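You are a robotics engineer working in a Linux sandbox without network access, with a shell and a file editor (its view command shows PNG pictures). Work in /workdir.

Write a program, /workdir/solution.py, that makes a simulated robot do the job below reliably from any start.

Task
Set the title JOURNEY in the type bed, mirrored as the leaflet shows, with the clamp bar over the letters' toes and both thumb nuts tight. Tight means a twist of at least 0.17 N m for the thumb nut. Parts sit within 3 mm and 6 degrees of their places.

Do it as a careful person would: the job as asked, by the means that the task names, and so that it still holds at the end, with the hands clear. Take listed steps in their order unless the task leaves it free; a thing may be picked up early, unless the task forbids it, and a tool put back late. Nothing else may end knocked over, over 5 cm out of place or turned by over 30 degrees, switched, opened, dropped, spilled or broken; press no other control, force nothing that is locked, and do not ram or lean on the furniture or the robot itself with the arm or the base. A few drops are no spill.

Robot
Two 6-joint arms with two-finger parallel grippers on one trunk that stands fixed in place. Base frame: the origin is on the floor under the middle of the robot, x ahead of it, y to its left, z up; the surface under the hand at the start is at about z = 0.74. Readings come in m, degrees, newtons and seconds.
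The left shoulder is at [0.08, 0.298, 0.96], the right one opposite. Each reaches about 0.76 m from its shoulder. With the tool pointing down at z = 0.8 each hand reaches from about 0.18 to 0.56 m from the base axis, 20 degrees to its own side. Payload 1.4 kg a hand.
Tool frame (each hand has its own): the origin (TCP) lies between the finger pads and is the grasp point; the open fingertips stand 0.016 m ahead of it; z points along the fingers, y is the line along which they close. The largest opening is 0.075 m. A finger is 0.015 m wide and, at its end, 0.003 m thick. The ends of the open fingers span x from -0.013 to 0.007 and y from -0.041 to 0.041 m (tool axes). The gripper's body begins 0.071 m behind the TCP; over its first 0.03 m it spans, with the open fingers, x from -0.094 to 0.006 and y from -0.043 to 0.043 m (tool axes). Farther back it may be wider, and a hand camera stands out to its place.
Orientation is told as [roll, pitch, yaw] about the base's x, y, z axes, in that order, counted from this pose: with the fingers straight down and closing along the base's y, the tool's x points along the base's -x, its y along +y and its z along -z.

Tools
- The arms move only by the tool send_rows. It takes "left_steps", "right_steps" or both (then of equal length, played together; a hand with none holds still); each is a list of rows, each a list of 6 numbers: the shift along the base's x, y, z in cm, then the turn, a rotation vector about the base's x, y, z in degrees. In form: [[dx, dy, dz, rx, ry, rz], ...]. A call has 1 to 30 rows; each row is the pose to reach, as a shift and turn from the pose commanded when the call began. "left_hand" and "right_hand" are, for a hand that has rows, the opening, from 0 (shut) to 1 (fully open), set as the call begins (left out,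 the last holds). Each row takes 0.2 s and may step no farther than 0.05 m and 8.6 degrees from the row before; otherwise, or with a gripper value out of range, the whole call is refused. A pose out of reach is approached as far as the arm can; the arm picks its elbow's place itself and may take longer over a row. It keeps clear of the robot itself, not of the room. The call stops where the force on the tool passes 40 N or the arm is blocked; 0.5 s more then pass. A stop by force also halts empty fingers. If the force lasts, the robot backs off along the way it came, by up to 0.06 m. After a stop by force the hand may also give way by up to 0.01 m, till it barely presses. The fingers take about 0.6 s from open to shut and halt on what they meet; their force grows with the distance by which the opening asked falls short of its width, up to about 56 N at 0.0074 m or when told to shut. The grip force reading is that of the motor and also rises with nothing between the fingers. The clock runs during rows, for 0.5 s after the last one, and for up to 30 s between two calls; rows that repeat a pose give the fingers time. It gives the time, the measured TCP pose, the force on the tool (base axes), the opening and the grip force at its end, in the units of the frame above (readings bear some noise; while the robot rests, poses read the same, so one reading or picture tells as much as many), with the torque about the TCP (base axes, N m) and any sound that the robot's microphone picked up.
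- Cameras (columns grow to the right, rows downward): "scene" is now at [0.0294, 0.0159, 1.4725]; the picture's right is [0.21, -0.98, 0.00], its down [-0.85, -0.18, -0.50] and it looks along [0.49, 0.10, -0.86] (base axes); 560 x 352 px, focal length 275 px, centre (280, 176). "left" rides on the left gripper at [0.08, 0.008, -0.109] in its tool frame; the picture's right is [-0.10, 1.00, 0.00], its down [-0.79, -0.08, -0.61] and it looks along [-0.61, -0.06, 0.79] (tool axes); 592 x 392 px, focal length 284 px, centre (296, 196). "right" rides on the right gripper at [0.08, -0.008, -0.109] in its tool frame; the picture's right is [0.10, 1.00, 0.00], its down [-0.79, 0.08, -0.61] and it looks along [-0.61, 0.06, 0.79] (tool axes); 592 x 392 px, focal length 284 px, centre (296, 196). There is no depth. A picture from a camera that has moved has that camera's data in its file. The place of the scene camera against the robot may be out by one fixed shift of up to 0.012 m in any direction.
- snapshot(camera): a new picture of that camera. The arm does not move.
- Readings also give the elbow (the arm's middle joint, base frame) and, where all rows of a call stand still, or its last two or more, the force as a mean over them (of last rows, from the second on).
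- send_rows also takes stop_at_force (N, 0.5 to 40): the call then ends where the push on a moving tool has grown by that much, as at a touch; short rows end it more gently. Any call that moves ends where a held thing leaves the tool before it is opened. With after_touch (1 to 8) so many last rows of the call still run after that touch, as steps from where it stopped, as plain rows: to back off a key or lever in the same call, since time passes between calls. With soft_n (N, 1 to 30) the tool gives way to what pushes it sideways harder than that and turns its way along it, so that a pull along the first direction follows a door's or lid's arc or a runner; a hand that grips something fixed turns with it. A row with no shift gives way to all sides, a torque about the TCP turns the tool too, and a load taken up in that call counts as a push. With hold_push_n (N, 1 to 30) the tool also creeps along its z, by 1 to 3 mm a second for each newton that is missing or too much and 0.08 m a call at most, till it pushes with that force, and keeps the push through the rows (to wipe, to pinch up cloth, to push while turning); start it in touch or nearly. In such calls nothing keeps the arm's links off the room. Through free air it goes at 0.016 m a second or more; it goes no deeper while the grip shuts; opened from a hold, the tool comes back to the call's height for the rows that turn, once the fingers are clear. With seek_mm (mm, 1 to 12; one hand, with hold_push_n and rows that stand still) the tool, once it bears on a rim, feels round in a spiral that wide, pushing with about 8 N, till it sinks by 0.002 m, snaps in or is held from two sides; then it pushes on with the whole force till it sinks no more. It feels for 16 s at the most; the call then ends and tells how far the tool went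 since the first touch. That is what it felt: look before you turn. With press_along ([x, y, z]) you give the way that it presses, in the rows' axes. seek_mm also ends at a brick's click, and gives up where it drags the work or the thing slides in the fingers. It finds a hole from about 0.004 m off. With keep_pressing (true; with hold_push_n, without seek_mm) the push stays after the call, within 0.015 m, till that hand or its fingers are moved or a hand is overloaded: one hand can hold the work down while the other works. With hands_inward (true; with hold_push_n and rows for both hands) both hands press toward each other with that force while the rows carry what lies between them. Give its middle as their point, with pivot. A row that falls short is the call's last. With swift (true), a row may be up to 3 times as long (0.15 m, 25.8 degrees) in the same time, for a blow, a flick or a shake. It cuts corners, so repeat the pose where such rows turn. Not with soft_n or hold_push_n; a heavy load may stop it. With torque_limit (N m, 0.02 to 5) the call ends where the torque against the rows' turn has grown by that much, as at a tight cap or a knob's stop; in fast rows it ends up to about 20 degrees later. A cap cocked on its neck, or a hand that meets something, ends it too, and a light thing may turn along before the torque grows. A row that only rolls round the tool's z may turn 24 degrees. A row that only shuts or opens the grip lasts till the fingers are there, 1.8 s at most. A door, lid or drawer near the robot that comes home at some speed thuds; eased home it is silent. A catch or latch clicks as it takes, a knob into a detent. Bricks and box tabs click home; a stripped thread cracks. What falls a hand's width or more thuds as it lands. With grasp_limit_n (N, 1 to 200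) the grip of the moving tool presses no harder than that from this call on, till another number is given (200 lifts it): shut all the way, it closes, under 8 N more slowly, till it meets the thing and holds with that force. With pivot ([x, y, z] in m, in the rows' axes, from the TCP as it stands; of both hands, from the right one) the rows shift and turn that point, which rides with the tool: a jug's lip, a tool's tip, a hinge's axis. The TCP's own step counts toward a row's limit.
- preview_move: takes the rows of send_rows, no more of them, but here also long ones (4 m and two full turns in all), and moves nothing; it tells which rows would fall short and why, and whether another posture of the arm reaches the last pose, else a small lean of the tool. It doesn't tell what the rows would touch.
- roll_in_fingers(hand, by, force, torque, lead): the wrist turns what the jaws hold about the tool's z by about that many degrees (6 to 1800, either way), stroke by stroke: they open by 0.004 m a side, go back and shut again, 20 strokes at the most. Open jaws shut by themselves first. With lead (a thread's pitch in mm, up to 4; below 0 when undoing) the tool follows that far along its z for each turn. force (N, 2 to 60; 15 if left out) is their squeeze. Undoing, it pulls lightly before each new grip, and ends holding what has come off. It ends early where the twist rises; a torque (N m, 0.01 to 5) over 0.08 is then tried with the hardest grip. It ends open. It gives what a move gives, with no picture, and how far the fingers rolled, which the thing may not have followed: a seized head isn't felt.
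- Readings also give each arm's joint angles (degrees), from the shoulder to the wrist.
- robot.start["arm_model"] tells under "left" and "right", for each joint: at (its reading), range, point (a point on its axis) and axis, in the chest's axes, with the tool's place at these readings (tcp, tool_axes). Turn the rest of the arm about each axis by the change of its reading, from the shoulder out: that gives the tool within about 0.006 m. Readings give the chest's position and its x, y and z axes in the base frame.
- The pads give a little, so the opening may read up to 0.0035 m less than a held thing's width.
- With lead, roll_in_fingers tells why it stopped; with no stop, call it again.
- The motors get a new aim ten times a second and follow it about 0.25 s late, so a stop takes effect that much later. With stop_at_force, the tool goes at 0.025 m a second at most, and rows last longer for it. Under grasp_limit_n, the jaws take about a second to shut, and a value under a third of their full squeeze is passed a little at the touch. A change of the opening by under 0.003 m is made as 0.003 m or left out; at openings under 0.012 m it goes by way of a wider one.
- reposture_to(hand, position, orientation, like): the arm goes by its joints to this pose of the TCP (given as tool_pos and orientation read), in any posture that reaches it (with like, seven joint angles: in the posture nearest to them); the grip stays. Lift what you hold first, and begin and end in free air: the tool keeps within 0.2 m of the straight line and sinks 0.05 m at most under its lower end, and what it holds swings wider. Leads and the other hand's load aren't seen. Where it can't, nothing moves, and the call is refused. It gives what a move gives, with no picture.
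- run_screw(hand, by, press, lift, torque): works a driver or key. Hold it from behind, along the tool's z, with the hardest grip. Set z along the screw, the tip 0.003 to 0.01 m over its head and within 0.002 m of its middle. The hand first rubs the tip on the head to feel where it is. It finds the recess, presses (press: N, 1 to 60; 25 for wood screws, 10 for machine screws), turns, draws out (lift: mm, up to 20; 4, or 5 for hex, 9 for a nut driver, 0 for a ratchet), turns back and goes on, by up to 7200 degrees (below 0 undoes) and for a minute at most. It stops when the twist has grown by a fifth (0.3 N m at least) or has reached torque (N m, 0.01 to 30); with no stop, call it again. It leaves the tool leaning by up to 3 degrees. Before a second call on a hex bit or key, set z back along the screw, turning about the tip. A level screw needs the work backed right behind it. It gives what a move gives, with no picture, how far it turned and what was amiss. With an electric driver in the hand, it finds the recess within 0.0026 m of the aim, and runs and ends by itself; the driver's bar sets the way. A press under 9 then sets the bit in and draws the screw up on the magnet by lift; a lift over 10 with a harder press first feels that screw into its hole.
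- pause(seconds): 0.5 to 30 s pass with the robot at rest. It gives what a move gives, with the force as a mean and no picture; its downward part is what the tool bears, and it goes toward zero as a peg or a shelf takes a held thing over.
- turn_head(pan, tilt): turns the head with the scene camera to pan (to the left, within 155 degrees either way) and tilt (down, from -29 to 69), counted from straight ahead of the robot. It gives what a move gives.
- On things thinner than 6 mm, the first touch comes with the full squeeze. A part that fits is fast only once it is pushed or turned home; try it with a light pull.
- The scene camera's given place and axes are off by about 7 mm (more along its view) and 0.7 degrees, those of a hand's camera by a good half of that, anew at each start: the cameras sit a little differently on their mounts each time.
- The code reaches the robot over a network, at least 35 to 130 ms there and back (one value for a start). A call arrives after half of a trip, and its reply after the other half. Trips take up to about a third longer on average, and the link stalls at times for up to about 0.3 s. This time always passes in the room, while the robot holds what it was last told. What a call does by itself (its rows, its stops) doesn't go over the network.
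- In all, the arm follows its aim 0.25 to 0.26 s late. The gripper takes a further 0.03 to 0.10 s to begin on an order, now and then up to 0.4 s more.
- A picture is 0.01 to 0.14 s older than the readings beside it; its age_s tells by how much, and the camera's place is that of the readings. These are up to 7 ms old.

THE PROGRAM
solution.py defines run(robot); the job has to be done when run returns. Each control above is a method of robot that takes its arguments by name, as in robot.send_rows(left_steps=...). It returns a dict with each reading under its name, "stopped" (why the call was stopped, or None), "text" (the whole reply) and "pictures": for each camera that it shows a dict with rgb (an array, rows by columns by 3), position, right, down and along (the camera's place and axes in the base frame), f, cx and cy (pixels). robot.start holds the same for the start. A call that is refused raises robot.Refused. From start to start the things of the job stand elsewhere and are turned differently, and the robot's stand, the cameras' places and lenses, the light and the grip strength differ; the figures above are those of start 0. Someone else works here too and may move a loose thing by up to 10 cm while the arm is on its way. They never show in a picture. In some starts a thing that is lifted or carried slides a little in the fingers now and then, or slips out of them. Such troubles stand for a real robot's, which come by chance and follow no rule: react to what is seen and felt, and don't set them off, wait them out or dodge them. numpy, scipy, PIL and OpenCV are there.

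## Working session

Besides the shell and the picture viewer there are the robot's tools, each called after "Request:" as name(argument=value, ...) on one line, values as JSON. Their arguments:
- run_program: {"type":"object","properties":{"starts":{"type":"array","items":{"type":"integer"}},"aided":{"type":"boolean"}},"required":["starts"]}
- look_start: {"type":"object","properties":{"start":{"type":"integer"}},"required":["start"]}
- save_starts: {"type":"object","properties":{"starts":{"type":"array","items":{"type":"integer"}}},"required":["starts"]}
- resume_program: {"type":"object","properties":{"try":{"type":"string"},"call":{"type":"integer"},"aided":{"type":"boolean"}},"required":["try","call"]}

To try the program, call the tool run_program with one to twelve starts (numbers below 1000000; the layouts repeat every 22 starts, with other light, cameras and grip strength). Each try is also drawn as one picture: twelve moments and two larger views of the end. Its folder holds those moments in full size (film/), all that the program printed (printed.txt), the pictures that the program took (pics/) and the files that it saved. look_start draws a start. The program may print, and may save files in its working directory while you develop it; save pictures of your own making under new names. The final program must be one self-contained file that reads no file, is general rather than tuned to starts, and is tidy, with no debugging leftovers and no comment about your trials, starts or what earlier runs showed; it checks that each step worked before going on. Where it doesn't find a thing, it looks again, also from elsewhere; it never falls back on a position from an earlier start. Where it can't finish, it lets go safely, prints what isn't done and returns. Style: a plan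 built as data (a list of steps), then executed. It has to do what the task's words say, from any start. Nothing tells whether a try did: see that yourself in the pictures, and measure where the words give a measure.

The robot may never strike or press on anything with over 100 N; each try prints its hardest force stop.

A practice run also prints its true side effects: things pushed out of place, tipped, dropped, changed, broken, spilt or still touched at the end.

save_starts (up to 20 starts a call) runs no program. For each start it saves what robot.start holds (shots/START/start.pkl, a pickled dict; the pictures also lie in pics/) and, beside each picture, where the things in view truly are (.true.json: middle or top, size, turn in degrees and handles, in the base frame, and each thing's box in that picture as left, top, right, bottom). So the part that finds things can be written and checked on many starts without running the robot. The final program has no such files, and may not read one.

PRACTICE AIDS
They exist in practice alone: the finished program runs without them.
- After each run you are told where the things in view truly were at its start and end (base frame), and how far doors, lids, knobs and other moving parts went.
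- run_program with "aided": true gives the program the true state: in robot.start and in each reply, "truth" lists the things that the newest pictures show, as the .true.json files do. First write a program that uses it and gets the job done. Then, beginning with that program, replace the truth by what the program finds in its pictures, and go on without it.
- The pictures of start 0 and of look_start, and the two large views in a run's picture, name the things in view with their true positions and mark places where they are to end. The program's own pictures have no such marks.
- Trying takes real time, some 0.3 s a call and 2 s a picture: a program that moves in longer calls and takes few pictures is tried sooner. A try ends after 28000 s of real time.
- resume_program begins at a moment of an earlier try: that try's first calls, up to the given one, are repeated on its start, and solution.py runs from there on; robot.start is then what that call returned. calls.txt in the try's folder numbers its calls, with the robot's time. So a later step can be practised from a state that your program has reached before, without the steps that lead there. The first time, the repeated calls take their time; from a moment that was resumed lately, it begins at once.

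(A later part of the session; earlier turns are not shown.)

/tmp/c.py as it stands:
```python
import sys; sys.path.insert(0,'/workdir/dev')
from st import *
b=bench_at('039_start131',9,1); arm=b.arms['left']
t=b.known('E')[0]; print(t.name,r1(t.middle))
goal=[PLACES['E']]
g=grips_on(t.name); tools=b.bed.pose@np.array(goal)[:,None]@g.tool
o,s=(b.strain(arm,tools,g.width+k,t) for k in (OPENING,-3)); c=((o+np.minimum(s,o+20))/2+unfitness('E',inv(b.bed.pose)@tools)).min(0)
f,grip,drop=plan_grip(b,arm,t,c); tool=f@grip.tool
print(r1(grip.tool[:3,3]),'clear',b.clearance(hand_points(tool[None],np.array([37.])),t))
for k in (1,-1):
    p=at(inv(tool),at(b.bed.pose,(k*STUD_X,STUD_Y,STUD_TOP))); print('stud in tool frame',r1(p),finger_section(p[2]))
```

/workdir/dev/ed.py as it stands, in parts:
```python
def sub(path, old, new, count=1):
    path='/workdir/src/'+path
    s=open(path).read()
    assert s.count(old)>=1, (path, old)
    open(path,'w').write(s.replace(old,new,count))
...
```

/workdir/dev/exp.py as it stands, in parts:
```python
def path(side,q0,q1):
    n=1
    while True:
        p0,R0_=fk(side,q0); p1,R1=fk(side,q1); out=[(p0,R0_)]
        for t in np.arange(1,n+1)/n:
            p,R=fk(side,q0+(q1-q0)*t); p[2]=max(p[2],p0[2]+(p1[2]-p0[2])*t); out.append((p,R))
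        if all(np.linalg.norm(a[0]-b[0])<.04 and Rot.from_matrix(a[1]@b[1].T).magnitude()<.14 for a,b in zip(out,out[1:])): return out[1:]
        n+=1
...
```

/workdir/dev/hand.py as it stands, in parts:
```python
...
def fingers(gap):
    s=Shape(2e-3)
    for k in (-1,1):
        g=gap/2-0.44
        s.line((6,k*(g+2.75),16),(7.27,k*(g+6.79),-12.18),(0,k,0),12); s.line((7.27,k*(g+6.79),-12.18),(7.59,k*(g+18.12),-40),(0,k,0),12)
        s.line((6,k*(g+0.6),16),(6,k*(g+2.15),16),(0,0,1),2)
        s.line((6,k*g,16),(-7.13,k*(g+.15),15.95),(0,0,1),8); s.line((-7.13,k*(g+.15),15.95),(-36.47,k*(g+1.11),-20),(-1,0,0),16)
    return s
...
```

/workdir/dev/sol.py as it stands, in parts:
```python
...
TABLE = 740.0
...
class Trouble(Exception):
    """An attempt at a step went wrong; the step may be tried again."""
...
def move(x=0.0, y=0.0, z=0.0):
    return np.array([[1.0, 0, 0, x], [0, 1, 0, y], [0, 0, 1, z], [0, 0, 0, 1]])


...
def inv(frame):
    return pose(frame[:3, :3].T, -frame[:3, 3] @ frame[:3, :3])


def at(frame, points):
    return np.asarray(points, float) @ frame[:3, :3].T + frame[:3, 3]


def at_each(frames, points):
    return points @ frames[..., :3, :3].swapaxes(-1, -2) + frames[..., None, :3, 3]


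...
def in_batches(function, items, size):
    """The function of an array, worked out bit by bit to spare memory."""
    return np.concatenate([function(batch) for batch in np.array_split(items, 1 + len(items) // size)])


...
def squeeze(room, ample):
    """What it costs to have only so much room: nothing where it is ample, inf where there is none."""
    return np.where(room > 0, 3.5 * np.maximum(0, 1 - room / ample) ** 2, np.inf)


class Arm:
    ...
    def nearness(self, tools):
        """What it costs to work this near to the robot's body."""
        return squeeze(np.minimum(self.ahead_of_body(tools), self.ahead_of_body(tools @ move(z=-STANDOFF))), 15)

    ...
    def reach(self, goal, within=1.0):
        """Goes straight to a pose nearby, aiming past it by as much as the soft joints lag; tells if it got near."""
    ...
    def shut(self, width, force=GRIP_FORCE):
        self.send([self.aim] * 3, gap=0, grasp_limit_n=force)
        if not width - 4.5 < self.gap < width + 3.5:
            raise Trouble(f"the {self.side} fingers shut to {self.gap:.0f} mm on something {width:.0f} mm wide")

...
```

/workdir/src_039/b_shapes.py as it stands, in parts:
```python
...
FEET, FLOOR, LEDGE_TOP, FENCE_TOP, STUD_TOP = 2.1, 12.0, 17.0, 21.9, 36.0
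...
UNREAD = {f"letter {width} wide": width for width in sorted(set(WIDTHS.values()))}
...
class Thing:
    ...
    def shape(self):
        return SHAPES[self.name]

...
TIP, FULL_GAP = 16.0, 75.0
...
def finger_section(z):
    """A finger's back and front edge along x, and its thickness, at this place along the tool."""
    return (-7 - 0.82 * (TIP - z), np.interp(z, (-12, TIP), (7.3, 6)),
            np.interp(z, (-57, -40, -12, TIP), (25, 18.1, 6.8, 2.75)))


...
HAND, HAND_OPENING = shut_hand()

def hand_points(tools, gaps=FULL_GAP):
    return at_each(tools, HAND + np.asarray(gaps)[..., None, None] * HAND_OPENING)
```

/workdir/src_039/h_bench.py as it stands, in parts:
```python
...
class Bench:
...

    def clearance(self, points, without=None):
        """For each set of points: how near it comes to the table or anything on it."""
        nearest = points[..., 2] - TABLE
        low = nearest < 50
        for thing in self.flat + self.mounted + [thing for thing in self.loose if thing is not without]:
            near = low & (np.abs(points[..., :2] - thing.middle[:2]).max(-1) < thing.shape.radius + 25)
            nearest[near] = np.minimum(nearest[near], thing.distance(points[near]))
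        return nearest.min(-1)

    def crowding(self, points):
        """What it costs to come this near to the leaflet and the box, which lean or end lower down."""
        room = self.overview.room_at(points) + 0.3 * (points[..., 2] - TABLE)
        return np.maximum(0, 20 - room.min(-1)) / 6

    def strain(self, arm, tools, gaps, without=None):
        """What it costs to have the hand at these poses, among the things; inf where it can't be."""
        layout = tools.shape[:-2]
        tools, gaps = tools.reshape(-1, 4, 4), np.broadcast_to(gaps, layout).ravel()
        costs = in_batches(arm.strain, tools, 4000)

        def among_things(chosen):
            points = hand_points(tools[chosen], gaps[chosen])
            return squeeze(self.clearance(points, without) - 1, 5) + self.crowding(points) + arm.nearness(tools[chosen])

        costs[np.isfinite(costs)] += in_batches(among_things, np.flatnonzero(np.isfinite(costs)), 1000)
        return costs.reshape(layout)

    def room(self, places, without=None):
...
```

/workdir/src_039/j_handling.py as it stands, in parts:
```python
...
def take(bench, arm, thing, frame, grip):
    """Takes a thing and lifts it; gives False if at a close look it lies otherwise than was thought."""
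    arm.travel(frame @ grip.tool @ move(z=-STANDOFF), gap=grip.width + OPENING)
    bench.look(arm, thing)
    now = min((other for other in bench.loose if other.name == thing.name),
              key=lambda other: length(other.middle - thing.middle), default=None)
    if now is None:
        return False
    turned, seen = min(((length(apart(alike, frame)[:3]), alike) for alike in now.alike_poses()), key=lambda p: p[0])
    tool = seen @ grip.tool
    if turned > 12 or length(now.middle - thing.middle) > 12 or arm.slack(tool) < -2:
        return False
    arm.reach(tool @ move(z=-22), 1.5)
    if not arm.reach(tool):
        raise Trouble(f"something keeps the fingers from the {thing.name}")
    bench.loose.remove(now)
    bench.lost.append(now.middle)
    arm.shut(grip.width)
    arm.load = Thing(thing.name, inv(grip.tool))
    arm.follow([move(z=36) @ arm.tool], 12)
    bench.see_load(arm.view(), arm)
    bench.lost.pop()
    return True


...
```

```bash
cd /workdir && cat src/g_finding.py src/c_vision.py
```

```text
# ---------------------------------------------------------------- finding things in a hand camera's picture

FLAT = belief((0.5, 0.5, 4), (8, 8, 2))         # how well the pose of a thing is known that lies flat
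ASKEW = belief(6, 4)
DOUBTFUL, SURE = 0.55, 0.72                     # the scores from which a fit is noted, and believed
WINDOW = np.insert(np.moveaxis(np.mgrid[-11:12, -11:12], 0, -1).reshape(-1, 2) * 1.5, 2, 0, 1)
GLYPH_TURNS = list(itertools.product(WIDTHS, range(0, 360, 10)))


@functools.cache
def glyph_templates():
    """For each letter and turn: which points of the window lie on its face, and the pattern of ink there."""
    faces, patterns = [], []
    for name, turn in GLYPH_TURNS:
        points = at(rz(-turn), WINDOW)[:, :2]
        face = (np.abs(points) < (WIDTHS[name] / 2 - 0.5, HALF_DEPTH - 0.5)).all(1)
        ink = SHAPES[name].marks[0].inked(points)
        faces.append(face)
        patterns.append(unit(face * (ink - ink[face].mean())))
    return np.array(faces, np.float32).T, np.array(patterns, np.float32).T


def laid_flat(name, frame):
    """The nearest pose in which this thing can rest on a level top, and how many degrees away that is."""
    upwards = np.array([rest[2, :3] for rest in RESTS[name]])
    if name == "nut":
        upwards = np.c_[np.outer(length(upwards[:, :2]), unit(frame[2, :2])), upwards[:, 2]]
    upward = frame[:3, :3] @ upwards[(upwards @ frame[2, :3]).argmax()]
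    off = math.degrees(math.acos(min(1.0, upward[2])))
    middle = move(*at(frame, SHAPES[name].middle))
    return middle @ lean(math.degrees(math.atan2(upward[1], upward[0])), -off) @ inv(middle) @ frame, off


class Finder:
    """Looks for the loose things in one view, given the flat things that they may lie on."""

    def __init__(self, view, flat_things, overview, thorough=False):
        self.view, self.flat, self.overview, self.thorough = view, flat_things, overview, thorough

    def cells(self):
        cells = np.insert(np.moveaxis(np.mgrid[-130:131, -130:131], 0, -1) * 2.0 + self.view.eye[:2], 2, 0, -1)
        cells[..., 2] = ndimage.uniform_filter(floor_at(cells, self.flat), 7) + 12
        return cells

    def peaks(self, mask, radius, least):
        """Places over the table at which a disc of this radius is well filled by the mask, the fullest first."""
        kernel = round_kernel(radius // 2).astype(np.float32)
        filled = sample(mask.astype(np.float32) * self.view.free, self.view.pixels(self.cells))
        filled *= (self.overview.room_at(self.cells) > 0) & (self.cells[..., 0] > 205)
        filled = cv2.GaussianBlur(cv2.filter2D(filled, -1, kernel / kernel.sum()), (0, 0), 2)
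        tops = (filled == ndimage.maximum_filter(filled, 11)) & (filled > least)
        spots = self.cells[tops][np.argsort(-filled[tops])]
        return [spot for spot in spots if self.view.has(spot, 9)]

    def grounded(self, name, frame):
        """Slides a pose along the line of sight until it rests on what is under it; also gives the trust in it."""
        laid, off = laid_flat(name, frame)
        middle, corners = at(frame, SHAPES[name].middle), at(frame, SHAPES[name].corners)
        may_lean = self.thorough or np.ptp(floor_at(middle + (corners - middle) * 1.2, self.flat)) > 0
        frame, trust = (frame, ASKEW) if may_lean and off > (2 if name == "bar" else 9) else (laid, FLAT)
        middle, corners = at(frame, SHAPES[name].middle), at(frame, SHAPES[name].corners)
        lowest = corners[:, 2].min()
        bearing = middle + (corners - middle) * 0.3 if trust is FLAT else corners[corners[:, 2] < lowest + 3]
        drop = lowest - np.sort(floor_at(bearing, self.flat))[len(bearing) // 2]
        return move(*(middle - self.view.eye) * drop / (self.view.eye[2] - middle[2])) @ frame, trust

    def fitted(self, name, frame, trust, reaches=(2, 1.5, 1, 1)):
        shape = SHAPES[name]
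        fit = self.view.fit(shape, frame, trust, reaches)
        mark = shape.mark_facing(at(inv(fit.pose), self.view.eye))
        ink = self.view.ink_match(mark, fit.pose) - (0.75 if name == "nut" else 0.55) if mark else 0
        unlikely = 0.06 * (laid_flat(name, fit.pose)[1] > 4)
        score = fit.score + 0.12 if name == "bar" else fit.score * min(1.0, fit.shown / 0.8) + 0.5 * ink
        return Thing(name, fit.pose, score, fit.evidence * (1 - unlikely) + 120 * ink)

    def refined(self, name, frame):
        return self.fitted(name, *self.grounded(name, frame))

    def best_of(self, guesses, radius, keep):
        """Scans (name, pose) guesses, fits the most promising ones and gives the best two, refined."""
        shifts = disc(radius, 1.5)
        rough = []
        for name, frame in guesses:
            frame, trust = self.grounded(name, frame)
            rough.append((*self.view.scan(SHAPES[name], frame, shifts, 60), name, trust))
        rough.sort(key=lambda entry: -entry[1])
        fits = ranked(self.fitted(name, frame, trust, (3, 2, 2, 1.5, 1)) for frame, _, name, trust in rough[:keep])
        return ranked(self.refined(thing.name, thing.pose) for thing in fits[:2])

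    def leans_at(self, spot):
        """How a thing there may lean on the edge of something flat."""
        around = disc(18, 3)
        heights = floor_at(spot + around, self.flat)
        uphill = (heights - heights.mean()) @ around
        return [lean(math.degrees(math.atan2(uphill[1], uphill[0])), -20)] if np.ptp(heights) > 3 else []

    def read_letter(self, spot):
        """The letters that may stand or lean face up about this spot, going by the pattern of ink."""
        faces, patterns = glyph_templates()
        middles, guesses = disc(16.5, 1.5), []
        for leaning in [move()] + self.leans_at(spot):
            plane = move(*spot) @ leaning @ move(z=11)
            colour = sample(self.view.colour, self.view.pixels(at(plane, middles[:, None] + WINDOW)))
            ink = colour[..., 2] - 1.5 * colour[..., 0]
            ink -= ink.mean()
            match = ink @ patterns / np.sqrt(np.maximum(ink ** 2 @ faces - (ink @ faces) ** 2 / faces.sum(0), 1))
            names = []
            for index in np.argsort(-match.max(0))[:12]:
                name, turn = GLYPH_TURNS[index]
                if name not in names and len(names) < 3 and match[:, index].max() > 0.45:
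                    names.append(name)
                    face = plane @ move(*middles[match[:, index].argmax()])
                    guesses += [(name, face @ rz(turn + flip) @ move(z=-FACE))
                                for flip in ((0, 180) if name in "ONS" else (0,))]
        return self.best_of(guesses, 3, 8)

    def tumbled(self, name, spot, rotations, radius=7.5, keep=8):
        middle = SHAPES[name].middle
        return self.best_of([(name, move(*spot - at(turn, middle)) @ turn) for turn in rotations], radius, keep)

    def letter_at(self, spot):
        found = self.read_letter(spot)
        if not found or found[0].score < 0.85:
            leans = [move()] + ([lean(toward, 22) for toward in range(0, 360, 60)] if self.thorough else [])
            blocks = self.tumbled("letter 20 wide", spot, [leaning @ rz(turn) @ rest for leaning in leans
                                                           for turn in range(0, 360, 15) for rest in RESTS["J"][1:]])
            found += [thing for block in blocks for thing in self.readings(block)]
        return ranked(found)[0]

    def readings(self, block):
        """What an unread letter may be: one of any width, or if its face shows, of any name."""
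        shows = SHAPES["O"].mark_facing(at(inv(block.pose), self.view.eye))
        upper_side = round(block.pose[2, 0]) / 2
        return [self.refined(name, block.pose @ move(upper_side * (LETTERS[block.name] - LETTERS[name])))
                for name in (LETTERS if shows else UNREAD)]

    def nut_at(self, spot):
        found = self.tumbled("nut", spot, [move(), ry(180)])
        if found[0].score < 0.85:
            askew = [rz(turn) @ ry(slope) for slope in (22, 48, 68, 90, 112, 135, 158) for turn in range(0, 360, 20)]
            found += self.tumbled("nut", spot, askew, 3, len(askew))
        return ranked(found)[0]

    def bar_at(self, knob):
        guesses = [move(*self.view.on_plane(self.view.pixels(knob), TABLE + height + 20)) @ rz(turn) @ ry(pitch)
                   @ move(z=-20) for height, pitch in ((0, 0), (8, 0), (6, 4), (6, -4)) for turn in range(0, 180, 3)]
        return self.refined("bar", self.view.search(SHAPES["bar"], guesses, disc(4, 2), ASKEW, 4)[0].pose)

    def again(self, thing, others):
        """A known thing, looked for close to where it was; it stays believed if it shows there at all."""
        finder = Finder(self.view.behind(others), self.flat, self.overview, self.thorough)
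        same = finder.best_of([(thing.name, thing.pose)], 7.5, 1)[0]
        if same.score < SURE:
            nods = [nudge(thing.pose, change) for change in 5 * np.r_[np.eye(3, 6), -np.eye(3, 6)]]
            same = finder.best_of([(thing.name, frame) for frame in [same.pose] + nods], 7.5, 7)[0]
        same.evidence *= 1.15 if thing.name == "nut" else 1.04
        if same.score > DOUBTFUL and thing.score >= SURE:
            same.score = max(same.score, SURE)
        rivals = [finder.nut_at(thing.middle)] if thing.name == "nut" else []
        return ranked([same] + (finder.readings(same) if thing.name in UNREAD else rivals))[0]

    def things(self, known):
        """Everything loose that shows in the view, apart from the known things."""
        red, green, _ = np.moveaxis(np.log(self.view.colour), -1, 0)
        knob = red - green > 0.6
        brass = (self.view.colour[..., 1] - 17) > 2.6 * (self.view.colour[..., 2] - 17)
        warm = (self.view.warmth > 0.33) & (self.view.free > 0)
        off_board = self.view.without([thing for thing in self.flat if thing.name in BOARDS]).free > 0
        dim = green < (np.percentile(green[warm & ~off_board], 65) - 0.3 if (warm & ~off_board).any() else 0)
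        letter = np.where(off_board, warm, dim & ndimage.maximum_filter(warm, 7))
        letter &= ~ndimage.maximum_filter(knob | brass, 3)
        searches = [(knob, 8, 0.4, 1, self.bar_at), (brass, 12, 0.4, 4, self.nut_at),
                    (letter, 12, 0.3, 14, self.letter_at)]
        if self.thorough:
            outlines = (ndimage.gaussian_gradient_magnitude(green, 1) > 0.03) & ndimage.minimum_filter(warm, 7)
            blocks = cv2.morphologyEx((outlines | letter).astype(np.uint8), cv2.MORPH_CLOSE, round_kernel(16)) > 0
            searches.append((blocks & warm, 12, 0.35, 4, self.letter_at))
        found = []
        for mask, radius, least, most, thing_at in searches:
            covers = [thing for thing in known + found if thing.name == "nut" or mask is not brass
                      and (thing in known or thing.score > 0.62)]
            for spot in self.peaks(mask & (self.view.without(covers).free > 0), radius, least)[:most]:
                if all(thing.distance(spot) > 5 for thing in found if thing.score > SURE):
                    found.append(thing_at(spot))
        return found

# ---------------------------------------------------------------- fitting models to a picture

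def sample(image, pixels, how=cv2.INTER_LINEAR):
    pixels = np.asarray(pixels, np.float32)
    if pixels.size == 0:
        return np.zeros(pixels.shape[:-1] + image.shape[2:], image.dtype)
    values = cv2.remap(image, pixels.reshape(len(pixels), -1, 2), None, how)
    return values.reshape(pixels.shape[:-1] + image.shape[2:])


class View:
    """A picture, the pose of its camera, and a mask of the pixels that nothing known covers."""

    def __init__(self, picture, camera):
        self.picture, self.camera, self.eye = picture, camera, camera[:3, 3]
        self.f, self.centre = picture["f"], np.array([picture["cx"], picture["cy"]]) - 0.5
        self.colour = cv2.GaussianBlur(np.asarray(picture["rgb"], np.float32) + 25, (0, 0), 0.7)
        self.free = np.pad(np.ones(np.subtract(self.colour.shape[:2], 4), np.uint8), 2)
        self.screens = []

    def pixels(self, points):
        local = (points - self.eye) @ self.camera[:3, :3]
        return local[..., :2] / np.maximum(local[..., 2:], 1) * self.f + self.centre

    def on_plane(self, pixel, height):
        ray = self.camera[:3, :3] @ np.r_[(pixel - self.centre) / self.f, 1]
        return self.eye + ray * (height - self.eye[2]) / min(ray[2], -1e-3)

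    def shows(self, points):
        return sample(self.free, self.pixels(points), cv2.INTER_NEAREST) > 0

    def has(self, place, radius):
        """Whether all round a place is in view, near enough and from steeply enough above."""
        ring = place + radius * np.array([(1, 0, 0), (-1, 0, 0), (0, 1, 0), (0, -1, 0)])
        return self.shows(ring).all() and unit(self.eye - place)[2] > 0.55 and length(self.eye - place) < 340

    def cover(self, points, rim=2):
        hull = cv2.convexHull(np.clip(np.round(self.pixels(points)), -3000, 3000).astype(np.int32))
        cv2.fillConvexPoly(self.free, hull, 0)
        cv2.polylines(self.free, [hull], True, 0, 2 * rim)

    def without(self, things):
        """The same view with these things masked out."""
        other = View(self.picture, self.camera)
        other.free = self.free.copy()
        for thing in things:
            for part in np.split(thing.shape.corners, [8]) if thing.name == "bar" else [thing.shape.corners]:
                other.cover(at(thing.pose, part))
        return other

    def behind(self, things):
        """The same view, in which models lose the edges that these things hide."""
        other = copy.copy(self)
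        other.screens, other.edge_maps = things, self.edge_maps
        return other

    def warmth(self):
        """About 0 on the table and on ink, 0.5 on wood, 1 on brass."""
        return np.log(self.colour[..., 0] / self.colour[..., 2])

    def edge_maps(self):
        """For eight directions, how near each pixel lies to an edge that runs across that direction."""
        dx, dy = (cv2.Sobel(np.log(self.colour), -1, *order, scale=1 / 8) for order in ((1, 0), (0, 1)))
        xx, xy, yy = (dx * dx).sum(2), (dx * dy).sum(2), (dy * dy).sum(2)
        strength = (xx + yy) / (xx + yy + 0.06 ** 2) * cv2.erode(self.free, np.ones((3, 3)))
        maps = []
        for turn in np.arange(8) * np.pi / 8:
            c, s = math.cos(turn), math.sin(turn)
            share = (xx * c * c + 2 * xy * c * s + yy * s * s) / (xx + yy + 1e-9)
            near = cv2.blur(cv2.dilate((strength * share ** 6).astype(np.float32), np.ones((3, 3))), (5, 5))
            maps.append(np.where(self.free, near, 0.2))
        return np.array(maps)

    def edges_of(self, shape, frame):
        points, tangents = shape.seen_from(at(inv(frame), self.eye))
        points, tangents = at(frame, points), tangents @ frame[:3, :3].T
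        shown = ~np.any([thing.hides(points, self.eye) for thing in self.screens], 0)
        return (points[shown], tangents[shown]) if self.screens and shown.any() else (points, tangents)

    def probe(self, points, tangents, reach):
        """For model edge points: their normals in the picture, the way to the best edge there, and its weight."""
        pixels = self.pixels(points)
        along = unit(self.pixels(points + 0.1 * tangents) - pixels)
        normals = np.c_[-along[:, 1], along[:, 0]]
        steps = np.arange(-math.ceil(2.2 * reach) - 1, math.ceil(2.2 * reach) + 1.01, 0.5)
        rungs = pixels[:, None] + steps[None, :, None] * normals[:, None]
        profile = sum(sample(self.colour, rungs + k * along[:, None]) for k in (-1.3, 0, 1.3)) / 3
        slope = length(profile[:, 2:] - profile[:, :-2]) * sample(self.free, rungs[:, 1:-1], cv2.INTER_NEAREST)
        before, here, after = slope[:, :-2], slope[:, 1:-1], slope[:, 2:]
        peak = (here > before) & (here >= after) & (before > 0) & (after > 0)
        offsets = steps[2:-2] + peak * 0.25 * (before - after) / np.minimum(before - 2 * here + after, -1e-6)
        contrast = (here / np.maximum(profile[:, 2:-2].mean(2), 1)) ** 2
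        weights = peak * contrast / (contrast + 0.06 ** 2) * np.exp(-0.5 * (offsets / reach) ** 2)
        best = np.arange(len(points)), weights.argmax(1)
        return normals, offsets[best], weights[best]

    def fit(self, shape, frame, trust, reaches=(3, 2, 2, 1.5, 1, 1), expected=None):
        """Pulls a model onto the picture's edges; trust tells how firmly it is held near the expected pose."""
        expected = frame if expected is None else expected
        for reach in reaches:
            points, tangents = self.edges_of(shape, frame)
            shown = self.shows(points)
            if shown.sum() < 12:
                return Fit(frame, 0.0, 0.0, 0.0, trust)
            points = points[shown]
            normals, offsets, weights = self.probe(points, tangents[shown], reach)
            local = (points - self.eye) @ self.camera[:3, :3]
            pull = np.c_[normals, -(normals * local[:, :2]).sum(1) / local[:, 2]] * self.f / local[:, 2:]
            pull = pull @ self.camera[:3, :3].T
            jacobian = np.c_[np.radians(np.cross(points - frame[:3, 3], pull)), pull]
            drift, misfit = trust @ apart(frame, expected), 0
            for _ in range(3):
                weighted = jacobian.T * (weights / (0.7 * reach) ** 2 / (1 + (misfit / (0.5 * reach)) ** 2))
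                change = np.linalg.solve(weighted @ jacobian + trust, weighted @ offsets - drift)
                misfit = offsets - jacobian @ change
            frame = nudge(frame, change)
        hits = self.pixels(points) + offsets[:, None] * normals
        shares = 5 / np.exp(-spatial.distance.cdist(hits, hits, "sqeuclidean") / 8).sum(1)
        return Fit(frame, np.average(weights, weights=shares), (weights - 0.4) @ shares, shown.mean(),
                   weighted @ jacobian)

    def scan(self, shape, frame, shifts, most=120):
        """The shift that lays a model best on the picture's edges: the shifted pose and a rough score."""
        points, tangents = self.edges_of(shape, frame)
        along = self.pixels(points + 0.1 * tangents) - self.pixels(points)
        bins = np.round(np.arctan2(along[:, 1], along[:, 0]) / np.pi * 8 + 4).astype(int) % 8
        rarity = np.bincount(bins, minlength=8)[bins] ** -0.5
        chosen = np.searchsorted(np.cumsum(rarity) / rarity.sum(), (np.arange(most) + 0.5) / most)
        axes = self.camera[:3, :3]
        x, y, z = (((points[chosen] - self.eye) @ axes).T[:, None].astype(np.float32)
                   + (shifts @ axes).T[..., None].astype(np.float32))
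        scale = np.float32(self.f) / np.maximum(z, 1)
        height, width = self.free.shape
        columns = np.clip(x * scale + np.float32(self.centre[0] + 0.5), 0, width - 1).astype(np.int32)
        rows = np.clip(y * scale + np.float32(self.centre[1] + 0.5), 0, height - 1).astype(np.int32)
        scores = self.edge_maps.take((bins[chosen] * height + rows) * width + columns).mean(1)
        return move(*shifts[scores.argmax()]) @ frame, scores.max()

    def search(self, shape, frames, shifts, trust, keep, reaches=(4, 3, 2, 2, 1.5, 1, 1)):
        """Scans every guess and fits the most promising ones; the best fit comes first."""
        rough = sorted((self.scan(shape, frame, shifts) for frame in frames), key=lambda pair: -pair[1])
        return ranked(self.fit(shape, frame, trust, reaches) for frame, _ in rough[:keep])

    def ink_match(self, mark, frame):
        """How well the pattern of dark and pale agrees with a glyph or a hole, from -1 to 1."""
        points = at(frame, mark.grid)
        shown = self.shows(points)
        if shown.mean() < 0.6:
            return 0.0
        colour = sample(self.colour, self.pixels(points[shown]))
        return float(np.nan_to_num(np.corrcoef(mark.ink[shown], colour[:, 2] - 1.5 * colour[:, 0])[0, 1]))


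class Fit(typing.NamedTuple):
    pose: np.ndarray
    score: float            # how well the model's edges lie on the picture's, from 0 to 1
    evidence: float         # pixels of edge explained, less those expected in vain; tells rival fits apart
    shown: float
    information: np.ndarray


def ranked(fits):
    return sorted(fits, key=lambda fit: -fit.evidence)
```

```bash
cd /workdir && cat > /tmp/e.py <<'EOF'
import sys; sys.path.insert(0,'/workdir/dev')
from ed import *
sub('b_shapes.py','''def hand_points(tools, gaps=FULL_GAP):
    return at_each(tools, HAND + np.asarray(gaps)[..., None, None] * HAND_OPENING)
''','''def hand_points(tools, gaps=FULL_GAP):
    return at_each(tools, HAND + np.asarray(gaps)[..., None, None] * HAND_OPENING)


def palm_clearance(tools, gaps, points):
    """For each pose: how near these points come to the gripper's body and the roots of its fingers."""
    x, y, z = np.moveaxis((points - tools[:, None, :3, 3]) @ tools[:, :3, :3], -1, 0)
    aside = np.abs(y) - gaps[:, None] / 2
    back, front, thick = finger_section(z)
    body = np.max([z + 52, -96 - x, x - front, aside - 27], 0)
    roots = np.max([z + 14, 0.77 * (back - x), x - front, -aside, aside - thick], 0)
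    return np.minimum(body, roots).min(-1)
''')
sub('h_bench.py','''        costs = in_batches(arm.strain, tools, 4000)

        def among_things(chosen):
            points = hand_points(tools[chosen], gaps[chosen])
            return squeeze(self.clearance(points, without) - 1, 5) + self.crowding(points) + arm.nearness(tools[chosen])
''','''        costs = in_batches(arm.strain, tools, 4000)
        corners = np.concatenate([at(thing.pose, thing.shape.corners) for thing in self.obstacles(without)])
        tops = corners[corners[:, 2] > TABLE + FENCE_TOP + 2]

        def among_things(chosen):
            points = hand_points(tools[chosen], gaps[chosen])
            room = np.minimum(self.clearance(points, without), palm_clearance(tools[chosen], gaps[chosen], tops))
            return squeeze(room - 1, 5) + self.crowding(points) + arm.nearness(tools[chosen])
''')
sub('h_bench.py','''        for thing in self.flat + self.mounted + [thing for thing in self.loose if thing is not without]:
            near''','''        for thing in self.obstacles(without):
            near''')
sub('h_bench.py','''    def clearance(self, points, without=None):''','''    def obstacles(self, without):
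        return self.flat + self.mounted + [thing for thing in self.loose if thing is not without]

    def clearance(self, points, without=None):''')
sub('j_handling.py','''    now = min((other for other in bench.loose if other.name == thing.name),
''','''    names = UNREAD if thing.name in UNREAD and grip.width != UNREAD[thing.name] else [thing.name]
    now = min((other for other in bench.loose if other.name in names),
''')
sub('j_handling.py','''    arm.reach(tool @ move(z=-22), 1.5)
    if not arm.reach(tool):
        raise Trouble(f"something keeps the fingers from the {thing.name}")
    bench.loose.remove(now)
    bench.lost.append(now.middle)
    arm.shut(grip.width)
    arm.load = Thing(thing.name, inv(grip.tool))
''','''    arm.reach(tool @ move(z=-22), 1.5)
    arm.barred.append(tool)     # unless the grip succeeds
    if not arm.reach(tool):
        raise Trouble(f"something keeps the fingers from the {now.name}")
    bench.loose.remove(now)
    bench.lost.append(now.middle)
    arm.shut(grip.width)
    arm.barred.pop()
    arm.load = Thing(now.name, inv(grip.tool))
''')
EOF
python3 /tmp/e.py && : > /tmp/opt.py && ./build.sh dev/hooks.py /tmp/opt.py && cat build.sh && export OMP_NUM_THREADS=1 && time python3 /tmp/c.py
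```

```text
#!/bin/bash
# build.sh [debug tail]
cd /workdir; cat src/*.py > dev/sol.py; cp dev/sol.py solution.py; for f in "$@"; do cat $f >> solution.py; done
letter 16 wide [320.9, 182.6, 751.5]
[15.2, -0.0, 16.0] clear [9.68390854]
stud in tool frame [-253.5, 114.1, -56.5] (np.float64(-66.4706965199619), np.float64(7.3), np.float64(24.80730315550482))
stud in tool frame [-82.0, 10.7, -25.6] (np.float64(-41.13291400304178), np.float64(7.3), np.float64(12.298864470138163))
real	0m7.473s
user	0m7.130s
sys	0m0.290s
```

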